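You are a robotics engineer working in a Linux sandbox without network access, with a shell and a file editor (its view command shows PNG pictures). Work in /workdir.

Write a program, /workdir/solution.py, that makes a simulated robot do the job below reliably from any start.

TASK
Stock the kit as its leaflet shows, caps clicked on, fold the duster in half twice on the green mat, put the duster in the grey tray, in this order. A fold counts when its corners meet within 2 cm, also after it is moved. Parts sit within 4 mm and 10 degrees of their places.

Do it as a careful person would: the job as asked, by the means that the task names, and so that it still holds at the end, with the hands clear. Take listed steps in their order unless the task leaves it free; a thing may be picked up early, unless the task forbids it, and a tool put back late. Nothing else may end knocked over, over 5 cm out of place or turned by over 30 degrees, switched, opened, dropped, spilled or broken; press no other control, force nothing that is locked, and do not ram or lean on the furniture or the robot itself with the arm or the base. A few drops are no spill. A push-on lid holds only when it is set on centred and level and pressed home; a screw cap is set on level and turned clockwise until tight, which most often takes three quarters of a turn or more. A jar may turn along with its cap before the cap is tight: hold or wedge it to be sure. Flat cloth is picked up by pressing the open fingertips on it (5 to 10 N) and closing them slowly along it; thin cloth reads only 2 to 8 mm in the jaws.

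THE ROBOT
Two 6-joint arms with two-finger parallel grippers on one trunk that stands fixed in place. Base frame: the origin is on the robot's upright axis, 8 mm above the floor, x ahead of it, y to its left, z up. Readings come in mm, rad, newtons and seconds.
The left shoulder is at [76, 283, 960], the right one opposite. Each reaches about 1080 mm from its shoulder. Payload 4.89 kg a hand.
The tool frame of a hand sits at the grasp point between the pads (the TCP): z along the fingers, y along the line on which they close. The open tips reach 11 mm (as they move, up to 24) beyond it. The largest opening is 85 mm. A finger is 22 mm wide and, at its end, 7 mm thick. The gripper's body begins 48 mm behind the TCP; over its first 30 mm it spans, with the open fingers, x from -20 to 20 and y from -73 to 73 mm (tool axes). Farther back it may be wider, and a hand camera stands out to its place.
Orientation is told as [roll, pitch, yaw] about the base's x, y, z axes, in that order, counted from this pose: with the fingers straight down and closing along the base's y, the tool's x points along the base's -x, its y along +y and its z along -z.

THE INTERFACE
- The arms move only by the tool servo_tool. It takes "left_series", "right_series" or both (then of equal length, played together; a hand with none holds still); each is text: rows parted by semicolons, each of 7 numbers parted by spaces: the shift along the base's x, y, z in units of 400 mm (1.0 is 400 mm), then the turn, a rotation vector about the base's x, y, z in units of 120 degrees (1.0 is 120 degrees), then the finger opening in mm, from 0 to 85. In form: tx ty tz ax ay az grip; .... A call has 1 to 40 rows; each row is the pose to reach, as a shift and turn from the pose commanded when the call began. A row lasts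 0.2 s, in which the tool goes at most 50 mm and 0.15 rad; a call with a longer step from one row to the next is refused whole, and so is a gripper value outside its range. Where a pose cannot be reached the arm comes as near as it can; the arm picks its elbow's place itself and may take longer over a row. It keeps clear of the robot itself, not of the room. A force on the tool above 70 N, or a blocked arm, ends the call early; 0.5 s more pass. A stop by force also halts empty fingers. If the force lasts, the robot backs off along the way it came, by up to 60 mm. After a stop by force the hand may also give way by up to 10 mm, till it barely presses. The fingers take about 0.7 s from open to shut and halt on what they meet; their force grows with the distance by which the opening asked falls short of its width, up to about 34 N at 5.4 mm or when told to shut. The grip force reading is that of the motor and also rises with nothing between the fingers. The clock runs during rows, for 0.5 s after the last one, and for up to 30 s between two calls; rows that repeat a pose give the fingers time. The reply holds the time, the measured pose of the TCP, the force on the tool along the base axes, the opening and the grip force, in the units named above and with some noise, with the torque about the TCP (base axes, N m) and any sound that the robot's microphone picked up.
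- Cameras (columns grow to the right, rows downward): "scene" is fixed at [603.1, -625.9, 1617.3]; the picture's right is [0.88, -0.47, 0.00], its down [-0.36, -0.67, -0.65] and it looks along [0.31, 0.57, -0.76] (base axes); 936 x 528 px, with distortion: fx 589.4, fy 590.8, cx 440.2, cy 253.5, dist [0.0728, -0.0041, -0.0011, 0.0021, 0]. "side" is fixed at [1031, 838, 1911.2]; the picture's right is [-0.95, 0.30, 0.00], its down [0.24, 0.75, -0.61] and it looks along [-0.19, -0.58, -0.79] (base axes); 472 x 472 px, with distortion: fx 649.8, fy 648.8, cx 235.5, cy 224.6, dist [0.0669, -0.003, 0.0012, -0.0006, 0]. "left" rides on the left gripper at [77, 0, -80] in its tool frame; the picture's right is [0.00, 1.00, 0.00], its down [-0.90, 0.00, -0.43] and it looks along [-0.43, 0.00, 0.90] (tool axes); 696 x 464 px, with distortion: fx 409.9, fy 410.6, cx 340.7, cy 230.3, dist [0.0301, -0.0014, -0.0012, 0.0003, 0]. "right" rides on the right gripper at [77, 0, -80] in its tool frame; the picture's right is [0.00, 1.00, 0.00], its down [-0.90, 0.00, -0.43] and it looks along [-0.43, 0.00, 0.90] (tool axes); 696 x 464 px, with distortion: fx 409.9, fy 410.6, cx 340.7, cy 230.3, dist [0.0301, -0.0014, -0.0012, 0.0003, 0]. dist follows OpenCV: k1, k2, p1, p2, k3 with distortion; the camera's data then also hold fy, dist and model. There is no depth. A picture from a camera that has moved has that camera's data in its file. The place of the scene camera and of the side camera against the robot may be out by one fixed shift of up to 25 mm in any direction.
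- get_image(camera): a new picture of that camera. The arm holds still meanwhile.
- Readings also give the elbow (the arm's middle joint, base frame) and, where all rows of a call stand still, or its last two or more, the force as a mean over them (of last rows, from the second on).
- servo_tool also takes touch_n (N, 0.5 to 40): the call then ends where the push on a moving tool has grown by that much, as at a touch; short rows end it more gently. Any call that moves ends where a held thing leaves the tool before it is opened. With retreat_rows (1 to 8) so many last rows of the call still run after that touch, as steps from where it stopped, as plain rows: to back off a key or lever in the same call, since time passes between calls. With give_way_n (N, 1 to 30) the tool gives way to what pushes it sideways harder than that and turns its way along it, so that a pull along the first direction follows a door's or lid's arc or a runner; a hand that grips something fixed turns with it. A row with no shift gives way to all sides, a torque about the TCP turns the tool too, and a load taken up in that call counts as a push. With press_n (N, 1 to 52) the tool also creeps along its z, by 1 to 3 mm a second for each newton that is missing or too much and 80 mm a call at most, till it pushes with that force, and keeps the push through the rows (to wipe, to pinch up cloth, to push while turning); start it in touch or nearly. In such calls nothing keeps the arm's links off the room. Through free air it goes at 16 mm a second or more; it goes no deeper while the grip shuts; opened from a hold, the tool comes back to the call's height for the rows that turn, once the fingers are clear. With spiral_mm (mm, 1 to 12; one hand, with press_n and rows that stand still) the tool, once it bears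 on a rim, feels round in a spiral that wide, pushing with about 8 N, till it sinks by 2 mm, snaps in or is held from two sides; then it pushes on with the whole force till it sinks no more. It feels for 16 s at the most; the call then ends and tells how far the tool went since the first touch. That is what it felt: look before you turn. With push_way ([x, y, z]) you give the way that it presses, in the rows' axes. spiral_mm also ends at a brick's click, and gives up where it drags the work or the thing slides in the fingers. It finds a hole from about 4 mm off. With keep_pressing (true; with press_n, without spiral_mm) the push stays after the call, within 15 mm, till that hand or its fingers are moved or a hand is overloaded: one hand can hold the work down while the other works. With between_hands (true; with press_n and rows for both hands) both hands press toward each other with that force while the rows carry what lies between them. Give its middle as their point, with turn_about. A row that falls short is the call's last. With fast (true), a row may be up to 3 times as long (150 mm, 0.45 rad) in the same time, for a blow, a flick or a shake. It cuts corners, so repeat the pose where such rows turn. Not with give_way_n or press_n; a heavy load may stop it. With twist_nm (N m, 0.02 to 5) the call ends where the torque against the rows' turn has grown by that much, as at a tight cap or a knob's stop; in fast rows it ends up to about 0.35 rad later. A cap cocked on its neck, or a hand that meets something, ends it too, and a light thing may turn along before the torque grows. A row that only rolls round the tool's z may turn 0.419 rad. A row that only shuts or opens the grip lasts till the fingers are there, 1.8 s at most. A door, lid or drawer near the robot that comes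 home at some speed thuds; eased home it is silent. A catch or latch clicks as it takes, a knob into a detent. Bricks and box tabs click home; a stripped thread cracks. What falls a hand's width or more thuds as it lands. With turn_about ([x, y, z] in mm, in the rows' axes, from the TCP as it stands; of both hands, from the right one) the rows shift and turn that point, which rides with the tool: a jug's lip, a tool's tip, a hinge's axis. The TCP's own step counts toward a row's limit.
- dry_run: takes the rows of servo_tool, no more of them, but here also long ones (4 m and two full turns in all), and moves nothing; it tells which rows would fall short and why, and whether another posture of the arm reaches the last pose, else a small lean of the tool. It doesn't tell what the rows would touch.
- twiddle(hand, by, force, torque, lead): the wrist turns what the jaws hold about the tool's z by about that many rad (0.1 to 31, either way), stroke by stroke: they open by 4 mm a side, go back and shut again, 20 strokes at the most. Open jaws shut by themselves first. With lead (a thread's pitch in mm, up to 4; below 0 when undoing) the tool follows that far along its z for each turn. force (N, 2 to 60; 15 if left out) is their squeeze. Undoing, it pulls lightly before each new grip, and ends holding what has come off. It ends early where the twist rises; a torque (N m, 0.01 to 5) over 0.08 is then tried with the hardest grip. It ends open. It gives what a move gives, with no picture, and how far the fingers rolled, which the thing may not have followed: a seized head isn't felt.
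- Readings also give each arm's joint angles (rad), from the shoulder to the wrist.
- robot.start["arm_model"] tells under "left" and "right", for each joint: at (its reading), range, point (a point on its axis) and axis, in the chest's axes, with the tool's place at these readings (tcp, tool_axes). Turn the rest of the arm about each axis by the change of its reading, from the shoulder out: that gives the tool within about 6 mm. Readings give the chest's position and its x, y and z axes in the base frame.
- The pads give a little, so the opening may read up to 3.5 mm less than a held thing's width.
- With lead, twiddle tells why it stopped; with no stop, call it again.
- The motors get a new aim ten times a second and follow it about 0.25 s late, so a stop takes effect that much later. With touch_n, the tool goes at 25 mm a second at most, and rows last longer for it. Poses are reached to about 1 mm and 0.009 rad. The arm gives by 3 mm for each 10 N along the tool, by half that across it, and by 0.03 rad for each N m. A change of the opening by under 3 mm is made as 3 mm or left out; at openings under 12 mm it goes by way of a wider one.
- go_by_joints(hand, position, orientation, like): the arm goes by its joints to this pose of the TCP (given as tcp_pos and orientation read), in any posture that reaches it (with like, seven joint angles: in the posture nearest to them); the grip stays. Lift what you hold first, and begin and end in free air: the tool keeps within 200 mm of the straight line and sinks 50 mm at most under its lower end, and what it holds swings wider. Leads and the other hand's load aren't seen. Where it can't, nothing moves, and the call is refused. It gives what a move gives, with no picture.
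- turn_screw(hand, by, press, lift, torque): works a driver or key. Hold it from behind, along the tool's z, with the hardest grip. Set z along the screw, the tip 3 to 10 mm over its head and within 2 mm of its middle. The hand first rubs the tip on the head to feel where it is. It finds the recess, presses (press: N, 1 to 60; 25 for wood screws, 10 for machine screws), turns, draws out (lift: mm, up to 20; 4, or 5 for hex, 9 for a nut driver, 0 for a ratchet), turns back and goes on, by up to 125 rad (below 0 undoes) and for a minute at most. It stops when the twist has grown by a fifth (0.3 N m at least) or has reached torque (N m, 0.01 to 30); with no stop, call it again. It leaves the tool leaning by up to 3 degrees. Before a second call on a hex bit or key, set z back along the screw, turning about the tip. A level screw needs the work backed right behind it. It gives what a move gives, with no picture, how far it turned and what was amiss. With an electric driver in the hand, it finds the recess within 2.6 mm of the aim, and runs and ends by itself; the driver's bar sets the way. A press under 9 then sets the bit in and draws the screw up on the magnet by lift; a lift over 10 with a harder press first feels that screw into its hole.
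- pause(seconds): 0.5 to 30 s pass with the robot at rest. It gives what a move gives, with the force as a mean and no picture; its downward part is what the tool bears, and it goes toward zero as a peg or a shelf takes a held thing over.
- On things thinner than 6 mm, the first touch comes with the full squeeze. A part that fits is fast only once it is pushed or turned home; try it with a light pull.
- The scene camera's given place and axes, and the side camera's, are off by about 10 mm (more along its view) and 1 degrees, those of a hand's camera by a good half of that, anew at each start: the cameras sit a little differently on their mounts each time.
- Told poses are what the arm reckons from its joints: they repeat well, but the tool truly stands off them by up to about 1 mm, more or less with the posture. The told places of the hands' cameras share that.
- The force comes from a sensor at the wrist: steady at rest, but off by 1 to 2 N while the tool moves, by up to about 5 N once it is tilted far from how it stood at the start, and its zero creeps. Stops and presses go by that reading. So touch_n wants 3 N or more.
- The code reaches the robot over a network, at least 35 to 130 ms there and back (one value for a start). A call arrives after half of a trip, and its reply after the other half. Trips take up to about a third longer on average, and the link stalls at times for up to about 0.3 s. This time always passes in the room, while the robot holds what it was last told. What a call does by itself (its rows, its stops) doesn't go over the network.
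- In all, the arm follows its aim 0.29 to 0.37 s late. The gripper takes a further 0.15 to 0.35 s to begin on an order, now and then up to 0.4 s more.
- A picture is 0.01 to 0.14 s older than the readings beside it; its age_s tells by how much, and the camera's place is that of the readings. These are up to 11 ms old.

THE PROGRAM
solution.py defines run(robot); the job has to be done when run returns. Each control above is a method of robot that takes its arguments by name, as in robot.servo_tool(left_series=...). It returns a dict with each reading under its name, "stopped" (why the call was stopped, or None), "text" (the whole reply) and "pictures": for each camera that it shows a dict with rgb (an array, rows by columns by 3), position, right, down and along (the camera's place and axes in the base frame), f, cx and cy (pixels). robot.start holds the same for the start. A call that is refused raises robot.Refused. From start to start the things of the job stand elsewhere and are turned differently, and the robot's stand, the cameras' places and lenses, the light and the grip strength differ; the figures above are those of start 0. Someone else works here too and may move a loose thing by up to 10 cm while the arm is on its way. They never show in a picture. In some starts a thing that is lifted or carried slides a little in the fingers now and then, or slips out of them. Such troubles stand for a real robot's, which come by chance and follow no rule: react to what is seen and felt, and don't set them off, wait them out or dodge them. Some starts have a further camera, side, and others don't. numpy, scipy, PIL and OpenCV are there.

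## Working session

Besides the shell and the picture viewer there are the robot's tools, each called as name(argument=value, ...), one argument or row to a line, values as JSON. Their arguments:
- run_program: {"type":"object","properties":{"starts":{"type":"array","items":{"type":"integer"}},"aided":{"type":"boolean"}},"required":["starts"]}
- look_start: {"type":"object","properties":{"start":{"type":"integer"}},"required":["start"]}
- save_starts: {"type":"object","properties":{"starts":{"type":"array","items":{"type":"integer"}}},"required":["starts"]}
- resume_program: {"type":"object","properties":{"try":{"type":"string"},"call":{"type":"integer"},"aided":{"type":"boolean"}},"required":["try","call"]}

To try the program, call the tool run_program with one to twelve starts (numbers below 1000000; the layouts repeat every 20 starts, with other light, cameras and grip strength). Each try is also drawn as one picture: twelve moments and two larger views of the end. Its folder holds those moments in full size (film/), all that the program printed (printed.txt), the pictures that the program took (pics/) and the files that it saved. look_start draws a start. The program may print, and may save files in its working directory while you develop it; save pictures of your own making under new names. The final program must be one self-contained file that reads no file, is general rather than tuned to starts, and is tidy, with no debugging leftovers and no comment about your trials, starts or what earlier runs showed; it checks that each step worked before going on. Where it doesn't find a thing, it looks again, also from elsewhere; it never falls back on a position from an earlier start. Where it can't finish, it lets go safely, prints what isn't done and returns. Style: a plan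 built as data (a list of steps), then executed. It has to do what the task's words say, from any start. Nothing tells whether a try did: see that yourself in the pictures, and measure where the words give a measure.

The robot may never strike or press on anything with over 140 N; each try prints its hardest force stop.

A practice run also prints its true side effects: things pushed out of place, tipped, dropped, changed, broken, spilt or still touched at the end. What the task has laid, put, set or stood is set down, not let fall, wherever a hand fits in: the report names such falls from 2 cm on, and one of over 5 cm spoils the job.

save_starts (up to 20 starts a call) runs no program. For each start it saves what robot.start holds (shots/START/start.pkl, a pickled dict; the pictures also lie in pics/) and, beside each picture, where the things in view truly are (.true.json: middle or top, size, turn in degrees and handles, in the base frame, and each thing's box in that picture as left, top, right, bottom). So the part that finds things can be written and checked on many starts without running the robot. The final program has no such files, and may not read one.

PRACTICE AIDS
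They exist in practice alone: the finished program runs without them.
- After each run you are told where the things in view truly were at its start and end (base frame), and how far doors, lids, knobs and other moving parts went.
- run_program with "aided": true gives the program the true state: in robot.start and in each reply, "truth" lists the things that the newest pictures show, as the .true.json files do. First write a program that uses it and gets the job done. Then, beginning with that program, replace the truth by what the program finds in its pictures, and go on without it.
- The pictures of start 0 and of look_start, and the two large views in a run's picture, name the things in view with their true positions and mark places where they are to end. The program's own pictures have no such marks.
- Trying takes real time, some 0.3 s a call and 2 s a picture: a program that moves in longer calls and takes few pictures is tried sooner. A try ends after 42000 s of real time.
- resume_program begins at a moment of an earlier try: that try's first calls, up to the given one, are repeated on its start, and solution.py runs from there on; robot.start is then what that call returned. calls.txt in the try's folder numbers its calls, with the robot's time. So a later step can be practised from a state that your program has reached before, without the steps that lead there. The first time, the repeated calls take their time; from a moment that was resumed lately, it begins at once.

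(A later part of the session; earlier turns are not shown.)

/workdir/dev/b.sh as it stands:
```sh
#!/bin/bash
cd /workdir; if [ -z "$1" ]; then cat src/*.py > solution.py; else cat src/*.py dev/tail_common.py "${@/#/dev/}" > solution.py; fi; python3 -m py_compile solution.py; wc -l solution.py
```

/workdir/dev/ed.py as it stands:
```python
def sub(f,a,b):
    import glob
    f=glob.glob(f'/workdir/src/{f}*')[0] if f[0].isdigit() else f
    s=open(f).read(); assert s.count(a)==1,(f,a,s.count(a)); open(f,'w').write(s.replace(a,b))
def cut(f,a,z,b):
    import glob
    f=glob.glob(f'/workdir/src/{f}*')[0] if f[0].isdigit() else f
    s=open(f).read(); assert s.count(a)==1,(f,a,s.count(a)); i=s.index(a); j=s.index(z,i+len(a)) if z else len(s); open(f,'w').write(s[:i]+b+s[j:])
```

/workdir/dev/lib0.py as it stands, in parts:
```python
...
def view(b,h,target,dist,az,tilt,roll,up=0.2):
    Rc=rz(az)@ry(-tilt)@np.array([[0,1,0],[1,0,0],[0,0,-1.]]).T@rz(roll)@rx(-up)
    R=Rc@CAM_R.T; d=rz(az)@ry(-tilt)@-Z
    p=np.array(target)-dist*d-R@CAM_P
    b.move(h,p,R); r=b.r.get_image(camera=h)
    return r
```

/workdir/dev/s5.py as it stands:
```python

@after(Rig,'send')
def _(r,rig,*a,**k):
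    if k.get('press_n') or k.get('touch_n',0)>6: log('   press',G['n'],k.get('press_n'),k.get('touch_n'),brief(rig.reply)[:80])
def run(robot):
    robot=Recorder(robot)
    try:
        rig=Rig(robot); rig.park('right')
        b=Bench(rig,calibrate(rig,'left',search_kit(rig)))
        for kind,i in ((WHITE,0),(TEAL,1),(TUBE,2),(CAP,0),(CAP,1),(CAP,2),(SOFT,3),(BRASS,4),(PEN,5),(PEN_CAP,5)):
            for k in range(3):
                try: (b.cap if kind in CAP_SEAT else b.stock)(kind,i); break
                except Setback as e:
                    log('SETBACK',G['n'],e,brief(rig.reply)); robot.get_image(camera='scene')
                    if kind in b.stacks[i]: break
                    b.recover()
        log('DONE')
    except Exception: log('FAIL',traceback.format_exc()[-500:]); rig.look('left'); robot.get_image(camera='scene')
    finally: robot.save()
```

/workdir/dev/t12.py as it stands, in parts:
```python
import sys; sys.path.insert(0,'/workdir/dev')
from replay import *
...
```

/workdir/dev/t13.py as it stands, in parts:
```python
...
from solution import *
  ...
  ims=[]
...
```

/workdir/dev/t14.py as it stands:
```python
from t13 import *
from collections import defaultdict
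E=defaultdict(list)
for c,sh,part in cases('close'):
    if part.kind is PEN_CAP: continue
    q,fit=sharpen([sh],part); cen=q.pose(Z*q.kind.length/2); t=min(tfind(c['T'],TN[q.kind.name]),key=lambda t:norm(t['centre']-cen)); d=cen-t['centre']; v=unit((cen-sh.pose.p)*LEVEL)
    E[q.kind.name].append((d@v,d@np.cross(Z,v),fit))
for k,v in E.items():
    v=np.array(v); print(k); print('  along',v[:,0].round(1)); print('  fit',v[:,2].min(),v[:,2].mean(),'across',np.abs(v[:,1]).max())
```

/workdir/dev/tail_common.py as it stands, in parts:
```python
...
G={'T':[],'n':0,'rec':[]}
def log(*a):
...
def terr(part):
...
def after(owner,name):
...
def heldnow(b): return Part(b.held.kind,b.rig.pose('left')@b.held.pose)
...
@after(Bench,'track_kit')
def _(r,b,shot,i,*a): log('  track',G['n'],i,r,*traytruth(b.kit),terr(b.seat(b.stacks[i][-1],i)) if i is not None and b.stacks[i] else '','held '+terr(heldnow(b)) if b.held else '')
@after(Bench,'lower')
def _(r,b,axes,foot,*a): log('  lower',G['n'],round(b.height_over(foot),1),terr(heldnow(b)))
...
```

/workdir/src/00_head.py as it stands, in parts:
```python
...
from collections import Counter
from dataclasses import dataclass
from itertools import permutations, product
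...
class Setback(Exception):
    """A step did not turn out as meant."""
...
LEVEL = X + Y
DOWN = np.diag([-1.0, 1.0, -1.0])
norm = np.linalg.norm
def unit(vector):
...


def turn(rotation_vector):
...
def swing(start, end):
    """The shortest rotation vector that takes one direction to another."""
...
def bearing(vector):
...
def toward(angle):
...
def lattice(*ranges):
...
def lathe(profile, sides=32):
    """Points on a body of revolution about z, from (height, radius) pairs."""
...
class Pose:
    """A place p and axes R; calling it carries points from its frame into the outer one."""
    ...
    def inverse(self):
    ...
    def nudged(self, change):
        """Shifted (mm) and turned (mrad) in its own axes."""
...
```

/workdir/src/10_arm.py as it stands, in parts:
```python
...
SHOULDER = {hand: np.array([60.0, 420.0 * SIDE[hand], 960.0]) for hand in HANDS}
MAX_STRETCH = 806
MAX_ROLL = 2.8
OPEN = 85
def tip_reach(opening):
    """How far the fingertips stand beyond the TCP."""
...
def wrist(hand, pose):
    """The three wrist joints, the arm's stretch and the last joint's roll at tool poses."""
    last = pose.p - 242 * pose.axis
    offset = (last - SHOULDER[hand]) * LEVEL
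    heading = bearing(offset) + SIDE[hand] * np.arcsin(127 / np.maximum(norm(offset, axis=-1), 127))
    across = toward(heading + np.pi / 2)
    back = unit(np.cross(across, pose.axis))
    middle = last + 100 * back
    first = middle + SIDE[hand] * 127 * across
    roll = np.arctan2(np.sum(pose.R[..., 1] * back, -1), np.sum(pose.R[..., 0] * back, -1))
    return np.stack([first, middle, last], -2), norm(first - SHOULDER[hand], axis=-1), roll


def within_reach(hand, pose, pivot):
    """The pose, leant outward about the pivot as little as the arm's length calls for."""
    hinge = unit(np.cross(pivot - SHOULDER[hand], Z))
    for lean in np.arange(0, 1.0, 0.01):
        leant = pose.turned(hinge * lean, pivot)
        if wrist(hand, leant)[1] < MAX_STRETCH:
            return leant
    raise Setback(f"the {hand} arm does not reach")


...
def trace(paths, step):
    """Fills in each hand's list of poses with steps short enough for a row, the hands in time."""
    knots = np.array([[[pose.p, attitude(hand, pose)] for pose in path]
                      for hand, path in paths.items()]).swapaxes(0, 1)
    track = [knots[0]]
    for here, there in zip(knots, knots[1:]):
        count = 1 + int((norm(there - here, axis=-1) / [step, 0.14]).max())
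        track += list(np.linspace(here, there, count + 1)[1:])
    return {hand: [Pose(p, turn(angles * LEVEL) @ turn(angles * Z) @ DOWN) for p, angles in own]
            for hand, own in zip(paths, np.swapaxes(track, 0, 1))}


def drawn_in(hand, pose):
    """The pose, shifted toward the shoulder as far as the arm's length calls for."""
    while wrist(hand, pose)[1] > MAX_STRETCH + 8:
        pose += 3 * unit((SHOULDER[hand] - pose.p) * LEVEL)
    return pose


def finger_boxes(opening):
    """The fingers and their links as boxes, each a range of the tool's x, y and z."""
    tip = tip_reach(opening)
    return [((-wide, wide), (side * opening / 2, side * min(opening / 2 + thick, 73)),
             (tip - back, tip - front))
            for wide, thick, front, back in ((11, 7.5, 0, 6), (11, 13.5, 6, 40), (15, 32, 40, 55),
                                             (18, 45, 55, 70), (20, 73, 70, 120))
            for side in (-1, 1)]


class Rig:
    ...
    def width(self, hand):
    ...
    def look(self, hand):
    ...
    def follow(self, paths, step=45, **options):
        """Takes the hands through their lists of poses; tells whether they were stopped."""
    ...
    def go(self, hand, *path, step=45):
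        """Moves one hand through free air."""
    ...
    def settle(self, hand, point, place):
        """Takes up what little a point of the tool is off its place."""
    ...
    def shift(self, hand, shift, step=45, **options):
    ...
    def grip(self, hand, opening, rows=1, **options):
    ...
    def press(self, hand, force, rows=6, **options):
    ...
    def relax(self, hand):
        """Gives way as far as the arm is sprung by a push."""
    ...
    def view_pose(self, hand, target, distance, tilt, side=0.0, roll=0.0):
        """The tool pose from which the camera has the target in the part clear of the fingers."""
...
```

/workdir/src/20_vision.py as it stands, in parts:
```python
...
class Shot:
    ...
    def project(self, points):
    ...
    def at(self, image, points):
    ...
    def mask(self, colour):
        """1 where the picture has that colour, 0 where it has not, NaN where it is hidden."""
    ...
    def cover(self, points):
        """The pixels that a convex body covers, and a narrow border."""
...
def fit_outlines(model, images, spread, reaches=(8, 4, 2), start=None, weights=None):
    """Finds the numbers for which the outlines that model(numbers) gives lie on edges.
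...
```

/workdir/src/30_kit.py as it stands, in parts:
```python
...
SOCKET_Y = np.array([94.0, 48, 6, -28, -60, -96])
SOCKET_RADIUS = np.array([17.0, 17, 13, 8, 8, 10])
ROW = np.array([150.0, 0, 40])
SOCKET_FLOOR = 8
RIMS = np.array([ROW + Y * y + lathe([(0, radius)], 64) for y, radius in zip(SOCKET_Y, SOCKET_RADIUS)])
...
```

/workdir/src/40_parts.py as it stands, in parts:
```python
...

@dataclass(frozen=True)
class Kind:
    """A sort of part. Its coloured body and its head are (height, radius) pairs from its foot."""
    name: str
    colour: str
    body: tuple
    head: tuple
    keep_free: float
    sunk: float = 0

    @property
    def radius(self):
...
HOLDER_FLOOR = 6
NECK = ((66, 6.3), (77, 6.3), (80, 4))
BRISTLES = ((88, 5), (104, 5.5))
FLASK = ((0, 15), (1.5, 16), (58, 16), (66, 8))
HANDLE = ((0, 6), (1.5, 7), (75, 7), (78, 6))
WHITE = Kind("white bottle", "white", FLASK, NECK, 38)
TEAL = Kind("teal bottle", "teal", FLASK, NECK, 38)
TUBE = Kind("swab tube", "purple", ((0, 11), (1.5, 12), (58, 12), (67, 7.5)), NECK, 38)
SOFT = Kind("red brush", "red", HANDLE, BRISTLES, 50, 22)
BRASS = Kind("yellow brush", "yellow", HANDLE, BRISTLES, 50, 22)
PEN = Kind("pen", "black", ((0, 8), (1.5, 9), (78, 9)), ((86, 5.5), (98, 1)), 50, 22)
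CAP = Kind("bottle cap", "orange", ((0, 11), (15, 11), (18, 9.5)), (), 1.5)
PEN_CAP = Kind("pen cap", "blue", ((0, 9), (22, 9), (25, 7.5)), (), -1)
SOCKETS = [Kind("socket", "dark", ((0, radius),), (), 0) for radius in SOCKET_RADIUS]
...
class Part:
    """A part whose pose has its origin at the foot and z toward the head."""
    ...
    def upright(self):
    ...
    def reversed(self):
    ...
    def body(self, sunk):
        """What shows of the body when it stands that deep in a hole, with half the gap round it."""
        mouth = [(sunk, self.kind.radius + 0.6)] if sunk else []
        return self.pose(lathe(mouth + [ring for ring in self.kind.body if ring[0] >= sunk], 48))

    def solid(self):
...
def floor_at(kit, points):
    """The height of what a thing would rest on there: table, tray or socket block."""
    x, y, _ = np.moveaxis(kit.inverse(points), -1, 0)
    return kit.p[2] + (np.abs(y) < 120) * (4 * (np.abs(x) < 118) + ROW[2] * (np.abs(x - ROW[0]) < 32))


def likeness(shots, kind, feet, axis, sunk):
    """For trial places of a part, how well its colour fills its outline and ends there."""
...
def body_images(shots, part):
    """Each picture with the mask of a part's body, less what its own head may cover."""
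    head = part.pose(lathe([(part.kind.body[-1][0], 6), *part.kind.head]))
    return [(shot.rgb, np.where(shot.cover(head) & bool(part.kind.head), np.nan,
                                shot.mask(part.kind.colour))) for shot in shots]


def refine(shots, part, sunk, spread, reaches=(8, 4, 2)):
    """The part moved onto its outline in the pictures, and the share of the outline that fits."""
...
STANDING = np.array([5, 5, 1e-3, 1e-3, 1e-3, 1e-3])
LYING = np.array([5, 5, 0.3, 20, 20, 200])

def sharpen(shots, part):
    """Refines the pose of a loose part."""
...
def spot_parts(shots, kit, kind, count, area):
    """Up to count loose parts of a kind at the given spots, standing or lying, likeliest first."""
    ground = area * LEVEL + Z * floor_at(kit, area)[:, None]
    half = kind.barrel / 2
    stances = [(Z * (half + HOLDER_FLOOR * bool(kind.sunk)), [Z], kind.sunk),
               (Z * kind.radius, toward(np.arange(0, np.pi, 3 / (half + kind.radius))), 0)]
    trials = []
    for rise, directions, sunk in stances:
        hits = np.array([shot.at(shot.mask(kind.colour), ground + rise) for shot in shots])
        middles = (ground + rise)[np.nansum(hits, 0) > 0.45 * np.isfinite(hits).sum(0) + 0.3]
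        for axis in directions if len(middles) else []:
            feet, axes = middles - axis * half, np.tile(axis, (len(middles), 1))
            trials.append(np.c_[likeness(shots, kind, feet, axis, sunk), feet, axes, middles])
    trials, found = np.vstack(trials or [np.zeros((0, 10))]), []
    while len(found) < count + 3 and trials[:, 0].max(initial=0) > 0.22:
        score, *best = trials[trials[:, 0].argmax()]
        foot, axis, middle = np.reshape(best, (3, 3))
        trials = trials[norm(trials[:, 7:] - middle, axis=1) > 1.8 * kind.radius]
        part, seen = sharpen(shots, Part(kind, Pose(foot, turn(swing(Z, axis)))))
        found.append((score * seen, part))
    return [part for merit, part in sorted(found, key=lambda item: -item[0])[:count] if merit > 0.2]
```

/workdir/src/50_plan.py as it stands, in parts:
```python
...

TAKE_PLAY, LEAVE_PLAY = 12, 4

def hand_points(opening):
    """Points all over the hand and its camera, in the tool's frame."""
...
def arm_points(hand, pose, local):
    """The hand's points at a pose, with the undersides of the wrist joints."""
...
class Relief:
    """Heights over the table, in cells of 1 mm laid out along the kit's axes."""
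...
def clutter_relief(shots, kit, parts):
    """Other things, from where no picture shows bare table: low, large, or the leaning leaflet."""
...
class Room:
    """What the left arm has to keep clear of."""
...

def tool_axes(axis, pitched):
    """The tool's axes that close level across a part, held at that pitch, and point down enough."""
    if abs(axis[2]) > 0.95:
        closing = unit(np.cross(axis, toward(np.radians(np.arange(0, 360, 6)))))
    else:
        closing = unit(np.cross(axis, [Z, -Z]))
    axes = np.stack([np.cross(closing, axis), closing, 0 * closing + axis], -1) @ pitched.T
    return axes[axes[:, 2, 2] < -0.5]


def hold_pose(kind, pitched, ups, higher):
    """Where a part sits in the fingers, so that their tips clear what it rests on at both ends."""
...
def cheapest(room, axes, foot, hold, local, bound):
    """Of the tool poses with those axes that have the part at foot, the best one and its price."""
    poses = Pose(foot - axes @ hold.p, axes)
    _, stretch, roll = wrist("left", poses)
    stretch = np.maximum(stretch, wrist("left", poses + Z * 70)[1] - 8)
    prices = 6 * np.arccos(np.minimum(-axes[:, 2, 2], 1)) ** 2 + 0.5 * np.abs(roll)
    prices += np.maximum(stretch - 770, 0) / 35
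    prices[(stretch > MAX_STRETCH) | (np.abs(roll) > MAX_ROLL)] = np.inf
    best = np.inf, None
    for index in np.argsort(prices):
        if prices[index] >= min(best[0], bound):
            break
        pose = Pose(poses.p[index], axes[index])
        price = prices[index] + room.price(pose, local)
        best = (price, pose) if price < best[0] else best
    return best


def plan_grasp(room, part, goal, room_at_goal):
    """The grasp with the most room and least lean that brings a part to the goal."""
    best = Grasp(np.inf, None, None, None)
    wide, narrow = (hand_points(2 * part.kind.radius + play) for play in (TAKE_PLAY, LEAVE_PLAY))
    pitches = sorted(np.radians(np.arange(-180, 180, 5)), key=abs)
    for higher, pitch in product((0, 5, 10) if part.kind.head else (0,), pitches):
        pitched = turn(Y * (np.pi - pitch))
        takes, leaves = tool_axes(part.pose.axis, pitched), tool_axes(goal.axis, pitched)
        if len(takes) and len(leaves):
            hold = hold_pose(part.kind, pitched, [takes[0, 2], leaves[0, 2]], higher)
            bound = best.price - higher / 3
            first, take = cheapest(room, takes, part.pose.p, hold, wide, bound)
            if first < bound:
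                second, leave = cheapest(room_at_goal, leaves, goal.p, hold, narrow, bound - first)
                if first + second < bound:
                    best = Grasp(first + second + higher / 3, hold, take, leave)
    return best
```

```bash
cd /workdir && python3 - <<'EOF'
import sys; sys.path.insert(0,'/workdir/dev')
from ed import *
sub('30','ROW = np.array([150.0, 0, 40])','ROW = np.array([150.0, 0, 39.5])')
sub('40','NECK = ((66, 6.3), (77, 6.3), (80, 4))','NECK = ((68, 6.2), (78, 6.2), (80, 4.1))')
sub('40','FLASK = ((0, 15), (1.5, 16), (58, 16), (66, 8))','FLASK = ((0, 15), (1.5, 16), (60, 16), (68, 8))')
sub('40','(58, 12), (67, 7.5)','(60, 12), (68, 7.7)')
sub('40','((0, 11), (15, 11), (18, 9.5))','((0, 10.5), (1, 11), (16, 11), (18, 9.5))')
sub('40','((0, 9), (22, 9), (25, 7.5))','((0, 9), (21, 9), (25, 7.3))')
sub('40','self.kind.radius + 0.6','self.kind.radius + 1')
sub('40','with half the gap round it','with the gap round it')
sub('40','''    head = part.pose(lathe([(part.kind.body[-1][0], 6), *part.kind.head]))''','''    head = part.pose(lathe([(part.kind.body[-1][0], 5), *part.kind.head]))''')
sub('40','found.append((score * seen, part))','found.append((score * seen * (1.3 if part.upright else 1), part))')
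sub('10','/ [step, 0.14]','/ [step, 0.12]')
sub('10','MAX_STRETCH = 806','MIN_STRETCH, MAX_STRETCH = 200, 806')
sub('10','''    for lean in np.arange(0, 1.0, 0.01):''','''    for lean in sorted(np.arange(-1, 1, 0.01), key=abs):''')
sub('10','if wrist(hand, leant)[1] < MAX_STRETCH:','if MIN_STRETCH < wrist(hand, leant)[1] < MAX_STRETCH:')
sub('10','leant outward about','leant about')
sub('10','''    return np.stack([first, middle, last], -2), norm(first - SHOULDER[hand], axis=-1), roll''',
'''    arm = first - SHOULDER[hand]
    stretch = norm(arm, axis=-1) * (np.sum(arm * toward(heading), -1) > 100)
    return np.stack([first, middle, last], -2), stretch, roll''')
cut('10','def drawn_in(','def finger_boxes(','''def in_range(hand, pose):
    """The pose, shifted toward or away from the shoulder as far as the arm's length calls for."""
    while wrist(hand, pose)[1] < MIN_STRETCH:
        pose += 3 * X
    while wrist(hand, pose)[1] > MAX_STRETCH + 8:
        pose += 3 * unit((SHOULDER[hand] - pose.p) * LEVEL)
    return pose


''')
sub('50','prices[(stretch > MAX_STRETCH) | (np.abs(roll) > MAX_ROLL)] = np.inf','''cramped = wrist("left", poses + -75 * poses.axis)[1] < MIN_STRETCH
    prices[cramped | (stretch > MAX_STRETCH) | (np.abs(roll) > MAX_ROLL)] = np.inf''')
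sub('50','TAKE_PLAY, LEAVE_PLAY = 12, 4','LEAVE_PLAY = 4')
cut('50','@dataclass\nclass Grasp','def tool_axes','''@dataclass
class Grasp:
    """A part's pose in the tool's frame, and the tool's poses where it takes and leaves it."""
    price: float = np.inf
    opening: float = OPEN
    hold: Pose = None
    take: Pose = None
    leave: Pose = None


''')
cut('50','    best = Grasp(np.inf',None,'''    best, width = Grasp(), 2 * part.kind.radius
    narrow = hand_points(width + LEAVE_PLAY)
    for higher, play in product((0, 5, 10) if part.kind.head else (0,), (12, 6)):
        wide, surcharge = hand_points(width + play), (higher + 12 - play) / 3
        for pitch in sorted(np.radians(np.arange(-180, 180, 5)), key=abs):
            pitched = turn(Y * (np.pi - pitch))
            takes, leaves = tool_axes(part.pose.axis, pitched), tool_axes(goal.axis, pitched)
            if not (len(takes) and len(leaves)):
                continue
            hold = hold_pose(part.kind, pitched, [takes[0, 2], leaves[0, 2]], higher)
            bound = best.price - surcharge
            first, take = cheapest(room, takes, part.pose.p, hold, wide, bound)
            if first < bound:
                second, leave = cheapest(room_at_goal, leaves, goal.p, hold, narrow, bound - first)
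                if first + second < bound:
                    best = Grasp(first + second + surcharge, width + play, hold, take, leave)
    return best


''')
EOF
sed -i 's/drawn_in/in_range/g' src/*.py
cat > src/60_bench.py <<'EOF'
# ---------------------------------------------------------------------------------- stocking

STOCK = {WHITE: 1, TEAL: 1, TUBE: 1, SOFT: 1, BRASS: 1, PEN: 1, CAP: 3, PEN_CAP: 1}
CAP_SEAT = {CAP: 68, PEN_CAP: 78}
SURVEY_VIEWS = [(200, 100, 0.35, -0.5), (200, 330, 0.35, 0.5), (20, 330, 0.35, 1.0),
                (-150, 300, 0.25, 0.6), (-150, 100, 0.3, -0.6), (20, 120, 0.35, -0.8)]
FURTHER_VIEWS = [(-100, -150, 0.4, -0.5), (180, -150, 0.5, 0.0)]
NEAR_SHIFTS = lattice(np.arange(-15, 16, 1.5), np.arange(-15, 16, 1.5), np.arange(-45, 46, 15))
FAR_SHIFTS = lattice(np.arange(-120, 121, 4), np.arange(-120, 121, 4), np.arange(-400, 401, 50))
REGRASP_PRICE = 4
FAIR_FIT = 0.33


def bore_shade(shot, cap):
    """How bright the middle of a cap's foot is against its rim; NaN where that is not in view."""
    middle, rim = cap.pose(lathe([(0, 1), (0, 3)])), cap.pose(lathe([(0, cap.kind.radius - 2)]))
    facing = unit(cap.pose.p - shot.pose.p) @ cap.pose.axis
    if facing > 0.3 and shot.at(shot.mask(cap.kind.colour), rim).mean() > 0.7:
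        return np.median(shot.at(shot.rgb.max(2), middle)) / np.median(shot.at(shot.rgb.max(2), rim))
    return np.nan


def head_contrast(shot, part):
    """How much the place of a lying part's head stands out from what is beside it."""
    spine = part.pose(Z * np.linspace(part.kind.body[-1][0] + 3, part.kind.length - 3, 8)[:, None])
    beside = 11 * unit(np.cross(part.pose.axis, part.middle - shot.pose.p))
    left, middle, right = (shot.at(shot.rgb, spine + side * beside) for side in (-1, 0, 1))
    return np.nansum(np.minimum(norm(middle - left, axis=1), norm(middle - right, axis=1)))


class Bench:
    """The kit and its parts as last seen, and the left hand's work on them."""

    def __init__(self, rig, kit):
        self.rig, self.kit = rig, kit
        self.loose, self.clutter = [], Relief(kit)
        self.stacks = [[] for _ in SOCKET_Y]
        self.held = self.taken_at = None

    def seat(self, kind, index):
        foot = [ROW[0], SOCKET_Y[index], SOCKET_FLOOR + CAP_SEAT.get(kind, 0)]
        return Part(kind, Pose(self.kit(foot), self.kit.R))

    def fitted(self, but=None):
        return [self.seat(kind, index) for index, stack in enumerate(self.stacks) if index != but
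                for kind in stack]

    def room(self, but_part=None, but_socket=None):
        parts = [part for part in self.loose if part is not but_part] + self.fitted(but_socket)
        return Room(self.kit, parts, self.clutter)

    def lift_needed(self, room, pose):
        local = hand_points(self.rig.opening["left"])
        local = np.vstack([local, self.held.solid()]) if self.held else local
        return room.lift_needed(arm_points("left", pose, local))

    def travel(self, goal):
        """Rises as far as the way calls for, crosses over and comes down to the goal."""
        now, room = self.rig.pose("left"), self.room()
        level = max(pose.p[2] + self.lift_needed(room, pose)
                    for pose in trace({"left": [now, goal]}, 15)["left"])
        above = [pose + Z * (level - pose.p[2]) for pose in (now, goal) if level > pose.p[2] + 1]
        self.rig.go("left", *(in_range("left", pose) for pose in above), goal, step=35)

    def look_from(self, pose):
        self.travel(in_range("left", pose + Z * max(self.lift_needed(self.room(), pose), 0)))
        shot = self.rig.look("left")
        if self.held:
            shot.hidden |= shot.cover(self.rig.pose("left")(self.held.solid()))
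        return shot

    def look_at(self, target, distance, tilt, side=0.0):
        return self.look_from(self.rig.view_pose("left", target, distance, tilt, side, side))

    def survey(self):
        """Finds the loose parts and whatever else stands about; looks farther if some are missing."""
        self.rig.opening["left"] = OPEN
        wanted, shots = Counter(STOCK) - Counter(part.kind for part in self.fitted()), []
        for views, rightmost in ((SURVEY_VIEWS, -150), (FURTHER_VIEWS, -290)):
            shots += [self.look_at(self.kit([x, y, 20]), 380, *view) for x, y, *view in views]
            for shot, part in product(shots, self.fitted()):
                shot.hidden |= shot.cover(part.solid())
            area = self.kit(lattice(np.arange(-220, 400, 2), np.arange(rightmost, 470, 2), [0]))
            self.loose = [part for kind, count in wanted.items()
                          for part in spot_parts(shots, self.kit, kind, count, area)]
            self.clutter = clutter_relief(shots, self.kit, self.loose)
            if len(self.loose) == wanted.total():
                break

    def track_kit(self, shot, shifts, index=None):
        """Follows the kit by what its sockets show, one above all; gives how well each fits."""
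        row = self.kit + self.kit.R @ ROW
        tops = [self.seat(stack[-1], slot) if stack else Part(SOCKETS[slot], row + row.R @ Y * y)
                for slot, (stack, y) in enumerate(zip(self.stacks, SOCKET_Y))]
        depths = [max(row.p[2] - top.pose.p[2], 0) for top in tops]
        bodies = [row.inverse(top.body(sunk)) for top, sunk in zip(tops, depths)]
        spins, scores = turn(Z * shifts[:, 2:] / 1000), 0
        for top, sunk in zip(tops, depths):
            feet = row(spins @ row.inverse(top.pose.p) + shifts * LEVEL)
            scores += likeness([shot], top.kind, feet, Z, sunk)

        def row_at(numbers):
            return row.nudged(np.r_[numbers * LEVEL, numbers * Z])

        rough = shifts[scores.argmax()]
        images = [body_images([shot], Part(top.kind, row_at(rough) @ row.inverse @ top.pose))[0]
                  for top in tops]
        numbers, seen = fit_outlines(
            lambda numbers: [shot.project(row_at(numbers)(body)) for body in bodies], images,
            np.ptp(shifts, 0) / 4, (6, 3, 2), rough, [1 + 2 * (slot == index) for slot in range(6)])
        if (np.median(seen) if index is None else seen[index]) > FAIR_FIT:
            self.kit = row_at(numbers) @ row.inverse @ self.kit
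        return seen

    def check_socket(self, index, axes):
        """Tells whether a socket looks as it should, from close by and with the tool's axes as given."""
        top = self.kit(ROW + Y * SOCKET_Y[index] + Z * 35 * bool(self.stacks[index]))
        poses = [Pose(top - axes @ [10, aside, 115], axes) for aside in (-40, 40)]
        return any(self.track_kit(self.look_from(pose), NEAR_SHIFTS, index)[index] > FAIR_FIT
                   for pose in sorted(poses, key=lambda pose: wrist("left", pose)[1]))

    def review(self):
        """Finds the kit afresh, also where it was moved; gives how well each socket fits."""
        for distance, shifts in ((270, NEAR_SHIFTS), (380, FAR_SHIFTS)):
            seen = self.track_kit(self.look_at(self.kit(ROW), distance, 0.5), shifts)
            if np.median(seen) > FAIR_FIT:
                return seen
        raise Setback("the kit is not to be seen")

    def orient(self, part):
        """The part, with its foot at the end where a close look shows it."""
        if part.kind.head and part.upright:
            return part
        if part.kind.head:
            shot = self.look_at(part.middle, 230, 0.2)
            ends = [sharpen([shot], end)[0] for end in (part, part.reversed())]
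            return max(ends, key=lambda end: head_contrast(shot, end))
        outward = turn(-Z * bearing(part.middle - SHOULDER["left"]))
        ends = sorted([part, part.reversed()], key=lambda end: (Z - X) @ outward @ end.pose.axis)
        for tilt, end in product((0.25, 0.45) if part.upright else (0.7, 0.45), ends):
            side = 0 if part.upright else bearing(outward @ end.pose.axis)
            shot = self.look_at(end.pose.p, 200, tilt, side)
            end = sharpen([shot], end)[0]
            if np.isfinite(shade := bore_shade(shot, end)):
                return end if shade < 0.73 else sharpen([shot], end.reversed())[0]
        raise Setback(f"the {part.kind.name} is not where it was")

    def holding(self):
        return self.held and -4 < self.rig.width("left") - 2 * self.held.kind.radius < 2.5

    def take(self, part, grasp):
        """Looks once more from close by, closes on the part and checks that it is in the jaws."""
        rig, name = self.rig, part.kind.name
        if not grasp.hold:
            raise Setback(f"there is no way to grasp the {name}")
        rig.opening["left"] = grasp.opening
        self.travel(grasp.take + -75 * grasp.take.axis)
        seen, fit = sharpen([rig.look("left")], part)
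        if fit < FAIR_FIT:
            raise Setback(f"the {name} is not where it was")
        take = seen.pose @ part.pose.inverse @ grasp.take
        if not rig.follow({"left": [take + -60 * take.axis, take]}, touch_n=6):
            rig.settle("left", 0 * Z, take.p)
        elif norm(rig.pose("left").p - take.p) > 3:
            raise Setback(f"the hand met something on its way to the {name}")
        rig.grip("left", 2 * part.kind.radius - 7)
        self.taken_at = rig.pose("left")
        self.held = Part(part.kind, self.taken_at.inverse @ take @ grasp.hold)
        self.held.pose += -Y * self.held.middle
        if not self.holding():
            raise Setback(f"the {name} is not in the jaws")
        self.loose.remove(part)
        rig.go("left", self.taken_at + Z * 25, step=10)

    def check_hold(self, axes):
        """Sees how the part sits in the fingers; gives the tool's axes that have it upright."""
        self.rig.shift("left", 25 * Z)
        shot, hand = self.rig.look("left"), self.rig.pose("left")
        part, fit = refine([shot], Part(self.held.kind, hand @ self.held.pose), 0, HELD, (12, 6, 3, 2))
        if fit > FAIR_FIT:
            self.held.pose = hand.inverse @ part.pose
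        return turn(swing(axes @ self.held.pose.axis, Z)) @ axes

    def lower(self, axes, foot, depth):
        """Lines the held part up depth above its place and lets it down till it touches."""
        rig, point = self.rig, self.held.pose.p
        entry = Pose(foot - axes @ point + Z * (depth + 5), axes)
        self.travel(entry + Z * 18)
        if not rig.follow({"left": [entry]}, touch_n=4):
            rig.settle("left", point, entry(point))
            if not rig.shift("left", -Z * (depth + 12), touch_n=4):
                raise Setback(f"the {self.held.kind.name} found nothing to rest on")
        if not self.holding():
            raise Setback(f"the {self.held.kind.name} has slipped out")

    def height_over(self, place):
        return self.rig.pose("left")(self.held.pose.p)[2] - place[2]

    def release(self):
        self.rig.relax("left")
        self.rig.grip("left", max(2 * self.held.kind.radius, self.rig.width("left")) + LEAVE_PLAY)
        self.held = None
        self.rig.shift("left", -55 * self.rig.pose("left").axis, step=20)

    def route(self, part, index):
        """The grasp for a part, and where to lay it in the tray if it is better taken twice."""
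        room, goal = self.room(part), (self.seat(part.kind, index).pose, self.room(part, index))
        grasp, stage = plan_grasp(room, part, *goal), None
        best = grasp.price - REGRASP_PRICE
        for axis in toward(np.arange(8) * np.pi / 4) if best > 8 and not part.upright else []:
            foot = self.kit([-30, 0, TRAY_FLOOR + part.kind.radius]) - axis * part.kind.length / 2
            laid = Part(part.kind, Pose(foot, turn(swing(Z, axis))))
            first = plan_grasp(room, part, laid.pose, room)
            if (price := first.price + plan_grasp(room, laid, *goal).price) < best:
                best, grasp, stage = price, first, laid
        return grasp, stage

    def fetch(self, kind, index):
        """Takes a part so that it can go to its seat; gives the tool's axes there."""
        for _ in range(3):
            if kind not in (part.kind for part in self.loose):
                self.survey()
            number = next((n for n, part in enumerate(self.loose) if part.kind is kind), None)
            if number is None:
                raise Setback(f"no {kind.name} is to be seen")
            part = self.loose[number] = self.orient(self.loose[number])
            grasp, stage = self.route(part, index)
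            self.take(part, grasp)
            if not stage:
                return grasp.leave.R
            self.lower(grasp.leave.R, stage.pose.p, 2)
            self.release()
            self.loose.insert(0, stage)
        raise Setback(f"the {kind.name} cannot be turned upright")

    def insert(self, kind, index, depth, snug):
        """Brings a part to its seat, which is that deep, and works it down to within snug of it."""
        rig, axes = self.rig, self.fetch(kind, index)
        for spiral in (2.5, 4, 7):
            if not self.check_socket(index, axes):
                self.review()
                continue
            foot = self.seat(kind, index).pose.p
            rig.clicked = False
            self.lower(axes, foot, depth)
            if self.height_over(foot) > 4:
                rig.shift("left", -Z * (depth + 6), step=4, touch_n=10)
            if self.height_over(foot) > snug:
                rig.press("left", 8, spiral_mm=spiral)
            if self.height_over(foot) <= snug or rig.clicked:
                self.release()
                self.stacks[index].append(kind)
                return self.confirm(index, axes)
            if abs(depth - self.height_over(foot)) < 8:
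                self.held.pose += self.held.pose.axis * (depth - 1 - self.height_over(foot))
            axes = self.check_hold(axes)
        raise Setback(f"the {kind.name} does not go into its place")

    def confirm(self, index, axes):
        """Makes sure that the part last put in a socket is there."""
        if not self.check_socket(index, axes) and self.review()[index] < FAIR_FIT:
            raise Setback(f"the {self.stacks[index].pop().name} is not in its place")

    def press_home(self, index):
        """Presses on a cap with the shut fingertips, harder each time, till it clicks."""
        rig, cap = self.rig, self.seat(self.stacks[index][-1], index)
        above = cap.pose(Z * (cap.kind.length + 15))
        axes = turn(Z * bearing(above - SHOULDER["left"])) @ DOWN
        axes = within_reach("left", Pose(above + Z * tip_reach(0), axes), above).R
        tip = axes @ [np.clip(-100 * axes[2, 0], -6.5, 6.5), 0, tip_reach(0) - 4.5] - 4.5 * Z
        rig.opening["left"] = 0
        self.travel(Pose(above - tip, axes))
        rig.settle("left", tip @ axes, above)
        for force in (24, 40):
            if not rig.clicked:
                rest = (rig.pose("left").p + tip - above)[2] + 35
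                rig.shift("left", -Z * rest, step=3, touch_n=force)
        if not rig.clicked:
            rig.press("left", 50)
        rig.shift("left", 30 * Z, step=8)
        self.confirm(index, axes)

    def stand(self, kind, index):
        """Stands a part in its socket."""
        if kind not in self.stacks[index]:
            self.insert(kind, index, ROW[2] - SOCKET_FLOOR, 14)

    def cap(self, kind, index):
        """Sets a cap on the part in a socket and clicks it on."""
        if kind not in self.stacks[index]:
            self.insert(kind, index, self.stacks[index][0].length - CAP_SEAT[kind], 6.5)
        for _ in range(2):
            if not self.rig.clicked:
                self.press_home(index)
        if not self.rig.clicked:
            raise Setback(f"the {kind.name} has not clicked")

    def let_go(self):
        """Puts back what the hand still holds and draws the hand clear."""
        if self.holding():
            with suppress(Setback):
                self.lower(self.taken_at.R, self.taken_at(self.held.pose.p), self.held.kind.sunk)
        if self.held:
            self.release()
        else:
            self.rig.shift("left", -40 * self.rig.pose("left").axis)

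    def recover(self):
        self.let_go()
        self.review()
        self.survey()


EOF
python3 - <<'EOF'
import sys; sys.path.insert(0,'/workdir/dev')
from ed import *
sub('00','from dataclasses','from contextlib import suppress\nfrom dataclasses')
sub('30','SOCKET_FLOOR = 8','SOCKET_FLOOR, TRAY_FLOOR = 8, 4')
sub('40','(4 * (np.abs(x) < 118) + ROW[2] * (np.abs(x - ROW[0]) < 32))','np.where(np.abs(x) < 118, TRAY_FLOOR, block)')
sub('40','''    return kit.p[2] + (np.abs(y) < 120)''','''    block = ROW[2] * (np.abs(x - ROW[0]) < 33)
    return kit.p[2] + (np.abs(y) < 120)''')
sub('40','LYING = np','HELD = np.array([3, 3, 0.3, 60, 60, 1e-3])\nLYING = np')
sub('dev/tail_common.py',"def _(r,b,shot,i,*a): log('  track'","def _(r,b,shot,sh,i=None): log('  track'")
sub('dev/tail_common.py',"@after(Bench,'lower')","@after(Bench,'check_hold')\ndef _(r,b,*a): log('  HOLD',G['n'],terr(heldnow(b)))\n@after(Bench,'lower')")
sub('dev/s5.py',"b.stock","b.stand")
sub('dev/s5.py',"                    if kind in b.stacks[i]: break\n","")
EOF
dev/b.sh s5.py; cd dev; python3 t14.py | head -9
```

```text
1245 solution.py
white bottle
  along [0.8 2.5 1.5 0.6 1.1 1.2 1.1 1.3]
  fit 0.5714285714285714 0.7954990510697033 across 0.8539453899935352
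teal bottle
  along [ 0.4 -0.2  1.2 -0.1  2.1  0.   1.8  1.6]
  fit 0.5072463768115942 0.6161027760767503 across 0.7752900553154649
swab tube
  along [1.2 2.6 1.4 0.4 0.3 1.1 1.4 0.7 1.3 1.6 1.1]
  fit 0.6666666666666666 0.7827821435211901 across 1.0534347793929655
```

run_program(
  starts=[22,27,29,24],
  aided=true,
)

```text
start 22: the program ran to its end; ended at 457 s after 327 calls; force stops 0; side effects: none; picture: runs/023_start22/film.png
truly, at the start (base frame, mm): contact cleaner bottle middle [813.0, 485.0, 780.0], turned -166.0 degrees; screen cleaner bottle middle [927.0, 416.0, 780.0], turned 39.0 degrees; swab tube middle [887.0, 474.0, 780.0], turned 114.0 degrees; soft brush middle [786.0, 331.0, 798.0], turned -92.0 degrees; brass brush middle [846.0, 329.0, 798.0], turned -92.0 degrees; contact pen middle [906.0, 327.0, 795.0], turned -92.0 degrees; bottle cap middle [672.0, 409.0, 749.0], turned -81.0 degrees; bottle cap middle [752.0, 422.0, 749.0], turned -167.0 degrees; bottle cap middle [617.0, 511.0, 749.0], turned 50.0 degrees; pen cap middle [598.0, 316.0, 749.0], turned -172.0 degrees; duster middle [728.0, -177.0, 742.0], its own corners [[548.0, -30.0, 742.0], [573.0, -356.0, 741.0], [906.0, -318.0, 741.0], [881.0, -18.0, 741.0]], 96% lying open; green mat top [728.0, -202.0, 740.0], turned -94.0 degrees; grey tray top [687.0, 162.0, 744.0], turned -94.0 degrees; small microphone middle [624.0, 582.0, 754.0], turned -97.0 degrees; small microphone middle [736.0, 574.0, 754.0], turned -92.0 degrees; spare battery pack middle [616.0, 702.0, 783.0], turned -94.0 degrees
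truly, at the end (base frame, mm): contact cleaner bottle middle [843.0, 247.0, 788.0], turned 159.0 degrees; screen cleaner bottle middle [840.0, 200.0, 788.0], turned -39.0 degrees; swab tube middle [837.0, 159.0, 788.0], turned 13.0 degrees; soft brush middle [834.0, 124.0, 800.0], turned -177.0 degrees; brass brush middle [833.0, 91.0, 800.0], turned -158.0 degrees; contact pen middle [829.0, 56.0, 797.0], turned -176.0 degrees; bottle cap middle [843.0, 247.0, 825.0], turned -143.0 degrees; bottle cap middle [840.0, 200.0, 825.0], turned 107.0 degrees; bottle cap middle [837.0, 159.0, 825.0], turned -46.0 degrees; pen cap middle [598.0, 316.0, 749.0], turned -172.0 degrees; duster middle [728.0, -177.0, 742.0], its own corners [[548.0, -30.0, 742.0], [573.0, -356.0, 741.0], [906.0, -318.0, 741.0], [881.0, -18.0, 741.0]], 96% lying open; green mat top [728.0, -202.0, 740.0], turned -94.0 degrees; grey tray top [687.0, 162.0, 744.0], turned -94.0 degrees; brush holder middle [846.0, 329.0, 754.0], turned -92.0 degrees; cleaning kit middle [719.0, 159.0, 760.0], turned -94.0 degrees; small microphone middle [736.0, 574.0, 754.0], turned -92.0 degrees

start 27: the program ran to its end; ended at 683 s after 447 calls; force stops 0; side effects: none; picture: runs/023_start27/film.png
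truly, at the start (base frame, mm): contact cleaner bottle middle [684.0, 344.0, 781.0], turned -180.0 degrees; screen cleaner bottle middle [877.0, 428.0, 781.0], turned -48.0 degrees; swab tube middle [793.0, 368.0, 781.0], turned 138.0 degrees; soft brush middle [706.0, 282.0, 799.0], turned -99.0 degrees; brass brush middle [765.0, 273.0, 799.0], turned -99.0 degrees; contact pen middle [824.0, 263.0, 796.0], turned -99.0 degrees; bottle cap middle [630.0, 354.0, 750.0], turned 55.0 degrees; bottle cap middle [723.0, 391.0, 750.0], turned -125.0 degrees; bottle cap middle [550.0, 418.0, 750.0], turned -56.0 degrees; pen cap middle [858.0, 322.0, 750.0], turned -59.0 degrees; duster middle [606.0, -241.0, 743.0], its own corners [[437.0, -81.0, 743.0], [438.0, -408.0, 742.0], [773.0, -394.0, 742.0], [770.0, -93.0, 742.0]], 97% lying open; green mat top [604.0, -227.0, 741.0], turned -99.0 degrees; grey tray top [598.0, 139.0, 745.0], turned -99.0 degrees; small microphone middle [577.0, 563.0, 756.0], turned -102.0 degrees; small microphone middle [687.0, 545.0, 756.0], turned -97.0 degrees; brush holder middle [765.0, 273.0, 755.0], turned -99.0 degrees
truly, at the end (base frame, mm): contact cleaner bottle middle [761.0, 207.0, 789.0], turned 158.0 degrees; screen cleaner bottle middle [753.0, 162.0, 789.0], turned -138.0 degrees; swab tube middle [747.0, 121.0, 789.0], turned 36.0 degrees; soft brush middle [741.0, 86.0, 801.0], turned 176.0 degrees; brass brush middle [736.0, 55.0, 801.0], turned -172.0 degrees; contact pen middle [731.0, 19.0, 798.0], turned 174.0 degrees; bottle cap middle [761.0, 207.0, 826.0], turned 86.0 degrees; bottle cap middle [753.0, 162.0, 826.0], turned 130.0 degrees; bottle cap middle [747.0, 121.0, 826.0], turned -146.0 degrees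; pen cap middle [731.0, 19.0, 840.0], turned -129.0 degrees; duster middle [606.0, -241.0, 743.0], its own corners [[437.0, -81.0, 743.0], [438.0, -408.0, 742.0], [773.0, -394.0, 742.0], [770.0, -93.0, 742.0]], 97% lying open; green mat top [604.0, -227.0, 741.0], turned -99.0 degrees; grey tray top [598.0, 139.0, 745.0], turned -99.0 degrees; cleaning kit middle [630.0, 133.0, 761.0], turned -99.0 degrees; cleaning kit leaflet middle [990.0, 180.0, 874.0], turned -99.0 degrees; brush holder middle [765.0, 273.0, 755.0], turned -99.0 degrees

start 29: the program ran to its end; ended at 414 s after 277 calls; force stops 0; side effects: none; picture: runs/023_start29/film.png
truly, at the start (base frame, mm): contact cleaner bottle middle [551.0, 515.0, 772.0], turned -86.0 degrees; screen cleaner bottle middle [501.0, 499.0, 772.0], turned 10.0 degrees; swab tube middle [519.0, 392.0, 772.0], turned -78.0 degrees; soft brush middle [656.0, 417.0, 790.0], turned -82.0 degrees; brass brush middle [716.0, 425.0, 790.0], turned -82.0 degrees; contact pen middle [775.0, 434.0, 787.0], turned -82.0 degrees; bottle cap middle [563.0, 398.0, 741.0], turned 105.0 degrees; bottle cap middle [408.0, 427.0, 741.0], turned -106.0 degrees; bottle cap middle [701.0, 535.0, 741.0], turned 58.0 degrees; pen cap middle [391.0, 488.0, 741.0], turned 22.0 degrees; duster middle [684.0, -113.0, 734.0], its own corners [[473.0, -15.0, 734.0], [578.0, -325.0, 733.0], [891.0, -205.0, 733.0], [792.0, 80.0, 733.0]], 96% lying open; green mat top [690.0, -104.0, 732.0], turned -83.0 degrees; grey tray top [583.0, 246.0, 736.0], turned -83.0 degrees; small microphone middle [445.0, 648.0, 747.0], turned -86.0 degrees; small microphone middle [556.0, 661.0, 747.0], turned -81.0 degrees; spare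 battery pack middle [468.0, 771.0, 775.0], turned -83.0 degrees
truly, at the end (base frame, mm): contact cleaner bottle middle [721.0, 357.0, 780.0], turned -146.0 degrees; screen cleaner bottle middle [726.0, 312.0, 780.0], turned -80.0 degrees; swab tube middle [731.0, 270.0, 780.0], turned -177.0 degrees; soft brush middle [735.0, 235.0, 792.0], turned -160.0 degrees; brass brush middle [740.0, 204.0, 792.0], turned -148.0 degrees; contact pen middle [744.0, 168.0, 789.0], turned -160.0 degrees; bottle cap middle [731.0, 270.0, 817.0], turned -27.0 degrees; bottle cap middle [726.0, 312.0, 817.0], turned 176.0 degrees; bottle cap middle [721.0, 357.0, 817.0], turned -9.0 degrees; pen cap middle [744.0, 168.0, 831.0], turned -121.0 degrees; duster middle [684.0, -113.0, 734.0], its own corners [[473.0, -15.0, 734.0], [578.0, -325.0, 733.0], [891.0, -205.0, 733.0], [792.0, 80.0, 733.0]], 96% lying open; green mat top [690.0, -104.0, 732.0], turned -83.0 degrees; grey tray top [583.0, 246.0, 736.0], turned -83.0 degrees; cleaning kit middle [615.0, 250.0, 752.0], turned -83.0 degrees; cleaning kit leaflet middle [959.0, 391.0, 865.0], turned -84.0 degrees; brush holder middle [716.0, 425.0, 746.0], turned -82.0 degrees

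start 24: the program ran to its end; ended at 464 s after 292 calls; force stops 0; side effects: none; picture: runs/023_start24/film.png
truly, at the start (base frame, mm): contact cleaner bottle middle [626.0, 589.0, 777.0], turned -76.0 degrees; screen cleaner bottle middle [403.0, 317.0, 777.0], turned 67.0 degrees; swab tube middle [437.0, 425.0, 777.0], turned -132.0 degrees; soft brush middle [539.0, 464.0, 795.0], turned -72.0 degrees; brass brush middle [596.0, 483.0, 795.0], turned -72.0 degrees; contact pen middle [653.0, 502.0, 792.0], turned -72.0 degrees; bottle cap middle [523.0, 596.0, 746.0], turned 77.0 degrees; bottle cap middle [838.0, 622.0, 746.0], turned 82.0 degrees; bottle cap middle [386.0, 500.0, 746.0], turned 22.0 degrees; pen cap middle [485.0, 540.0, 746.0], turned -31.0 degrees; duster middle [730.0, -69.0, 739.0], its own corners [[509.0, 4.0, 739.0], [649.0, -292.0, 738.0], [946.0, -138.0, 739.0], [816.0, 134.0, 738.0]], 96% lying open; green mat top [727.0, -81.0, 738.0], turned -77.0 degrees; grey tray top [582.0, 255.0, 741.0], turned -77.0 degrees; tall battery pack middle [510.0, 787.0, 799.0], turned -77.0 degrees; small microphone middle [509.0, 664.0, 752.0], turned -75.0 degrees; spare battery pack middle [459.0, 775.0, 780.0], turned -77.0 degrees
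truly, at the end (base frame, mm): contact cleaner bottle middle [707.0, 380.0, 785.0], turned -100.0 degrees; screen cleaner bottle middle [717.0, 336.0, 785.0], turned 1.0 degrees; swab tube middle [726.0, 295.0, 785.0], turned 138.0 degrees; soft brush middle [735.0, 261.0, 797.0], turned -150.0 degrees; brass brush middle [742.0, 229.0, 797.0], turned -138.0 degrees; contact pen middle [750.0, 195.0, 794.0], turned -151.0 degrees; bottle cap middle [707.0, 380.0, 822.0], turned 11.0 degrees; bottle cap middle [717.0, 336.0, 822.0], turned 33.0 degrees; bottle cap middle [726.0, 295.0, 822.0], turned -69.0 degrees; pen cap middle [750.0, 195.0, 836.0], turned -92.0 degrees; duster middle [730.0, -69.0, 739.0], its own corners [[509.0, 4.0, 739.0], [649.0, -292.0, 738.0], [946.0, -138.0, 739.0], [816.0, 134.0, 738.0]], 96% lying open; green mat top [727.0, -81.0, 738.0], turned -77.0 degrees; grey tray top [582.0, 255.0, 741.0], turned -77.0 degrees; cleaning kit middle [613.0, 262.0, 757.0], turned -77.0 degrees; cleaning kit leaflet middle [960.0, 357.0, 870.0], turned -77.0 degrees; brush holder middle [596.0, 483.0, 751.0], turned -72.0 degrees
```

```bash
cd /workdir && for d in runs/023_start*; do echo == $d; grep -vE '^  track|^ take|^  lower|^   press|snap|it sank' $d/log.txt | cut -c1-180; done
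```

```text
== runs/023_start22
cal left [686.65 161.12 740.29] [ 7.2   1.79 -1.23  5.61 15.87 -7.49] [1.16 1.12 1.09] [-0.35 -0.88  0.29] 0.4
survey 31 10 
  bore 93 1.05 [0.3 0.4 0.3] tilt 0/180
  bore 122 1.05 [ 0.3 -0.6  0.3] tilt 0/180
  bore 158 1.07 [ 0.5 -0.5  0.3] tilt 0/180
  bore 252 1.0 [ 2.1 -0.3  0.1] tilt 90/91 yaw -172.0/8
SETBACK 252 there is no way to grasp the pen cap t=371.7 p=[562.2, 293.2, 861.6] F=[-0.4, 2.2, 0.2] w=22.4 gf=0.0 
survey 275 1 
  bore 278 1.01 [ 1.9 -0.4  0.1] tilt 90/91 yaw -172.0/8
SETBACK 278 there is no way to grasp the pen cap t=402.7 p=[563.0, 293.4, 861.6] F=[-0.6, 2.3, 0.1] w=85.2 gf=0.0 
survey 301 1 
  bore 304 1.0 [ 2.2 -0.4  0.1] tilt 90/91 yaw -172.0/8
SETBACK 304 there is no way to grasp the pen cap t=431.6 p=[562.7, 293.7, 862.2] F=[-0.6, 2.1, 0.4] w=85.2 gf=0.2 
survey 327 1 
DONE
== runs/023_start24
cal left [581.55 254.63 736.51] [0.2  3.5  8.   0.5  6.85 1.48] [0.96 0.97 1.05] [-0.45 -0.37 -0.49] 0.2
survey 31 10 
  bore 92 1.07 [ 0.1  0.4 -0.5] tilt 0/180
     ! 107 the left tool went since the first touch: [0.5, 0.0, -8.7]
  bore 124 1.04 [-0.2  0.1 -0.5] tilt 0/180
  bore 155 1.07 [-0.3  0.3 -0.5] tilt 0/180
  bore 247 0.94 [ 1.3 -0.9  0. ] tilt 90/93 yaw -31.0/-27
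     ! 265 the left tool went since the first touch: [-1.5, -0.4, 0.1]
  HOLD 268 [-1.1  1.9 -0.1] tilt 2/11
     ! 279 the left tool went since the first touch: [0.2, 4.2, -6.4]
DONE
== runs/023_start27
cal left [597.98 139.19 741.08] [-1.61 -2.91 11.11  5.57 -1.73  7.32] [1.08 1.04 1.07] [-0.02  0.19  0.08] -0.2
survey 31 10 
     ! 41 stopped in row 4 (left hand): the held thing left the tool; the commanded pose is now the measured one
SETBACK 41 the left hand was held up: stopped in row 4 (left hand): the held thing left the tool; the commanded pose is now the measured one t=62.8 p=[689.3, 328.9, 927.8] F=[0.3, 
survey 65 10 
  bore 130 1.05 [0.5 0.3 0.1] tilt 0/180
     ! 147 the left tool went since the first touch: [-0.9, -0.2, -0.1]
  bore 165 1.06 [0.6 0.5 0.1] tilt 0/180
  bore 195 1.07 [0.5 0.4 0.1] tilt 0/180
SETBACK 200 the bottle cap is not in the jaws t=300.0 p=[551.5, 418.5, 766.9] F=[0.5, 0.6, 0.3] w=14.7 gf=0.1 
survey 224 5 
  bore 227 1.06 [-0.2  0.6  0.1] tilt 0/180
  bore 315 0.42 [ 0.9 -0.7 -0.5] tilt 90/89 yaw -59.0/-59
  bore 329 0.52 [ 1.3 -0.1 -0.3] tilt 90/91 yaw -90.0/0
     ! 349 the left tool went since the first touch: [-1.2, 0.1, -0.1]
  HOLD 352 [ 7.9  6.  -0.5] tilt 1/1
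     ! 361 the left tool went since the first touch: [-4.9, 1.1, -10.2]
  HOLD 364 [ 8.   7.6 -0.3] tilt 3/2
     ! 374 the left tool went since the first touch: [2.4, 0.0, -9.9]
  HOLD 377 [ 3.4  4.6 -0. ] tilt 14/3 yaw -119.0/-85
SETBACK 377 the pen cap does not go into its place t=566.6 p=[715.3, 3.0, 885.3] F=[0.6, 0.0, -0.6] w=17.2 gf=17.9 
survey 404 1 
  bore 407 0.51 [ 1.8  0.2 -0.3] tilt 90/90 yaw -91.0/-1
     ! 424 the left tool went since the first touch: [-0.2, -1.2, -0.1]
  HOLD 427 [0.6 0.9 1.5] tilt 1/1
     ! 435 the left tool went since the first touch: [-2.9, 1.6, -8.4]
DONE
== runs/023_start29
cal left [583.21 246.05 731.52] [  1.75  -1.62   3.61 -12.87   1.29   1.29] [1.2  1.17 1.19] [ 0.21  0.05 -0.48] -0.4
survey 31 10 
  bore 98 1.05 [ 0.5  0.2 -0.5] tilt 0/180
  bore 127 1.06 [ 0.5  0.2 -0.5] tilt 0/180
  bore 158 1.06 [ 0.3 -0.2 -0.5] tilt 0/180
  bore 247 0.55 [ 0.8  0.5 -0.8] tilt 90/89 yaw 22.0/22
DONE
```

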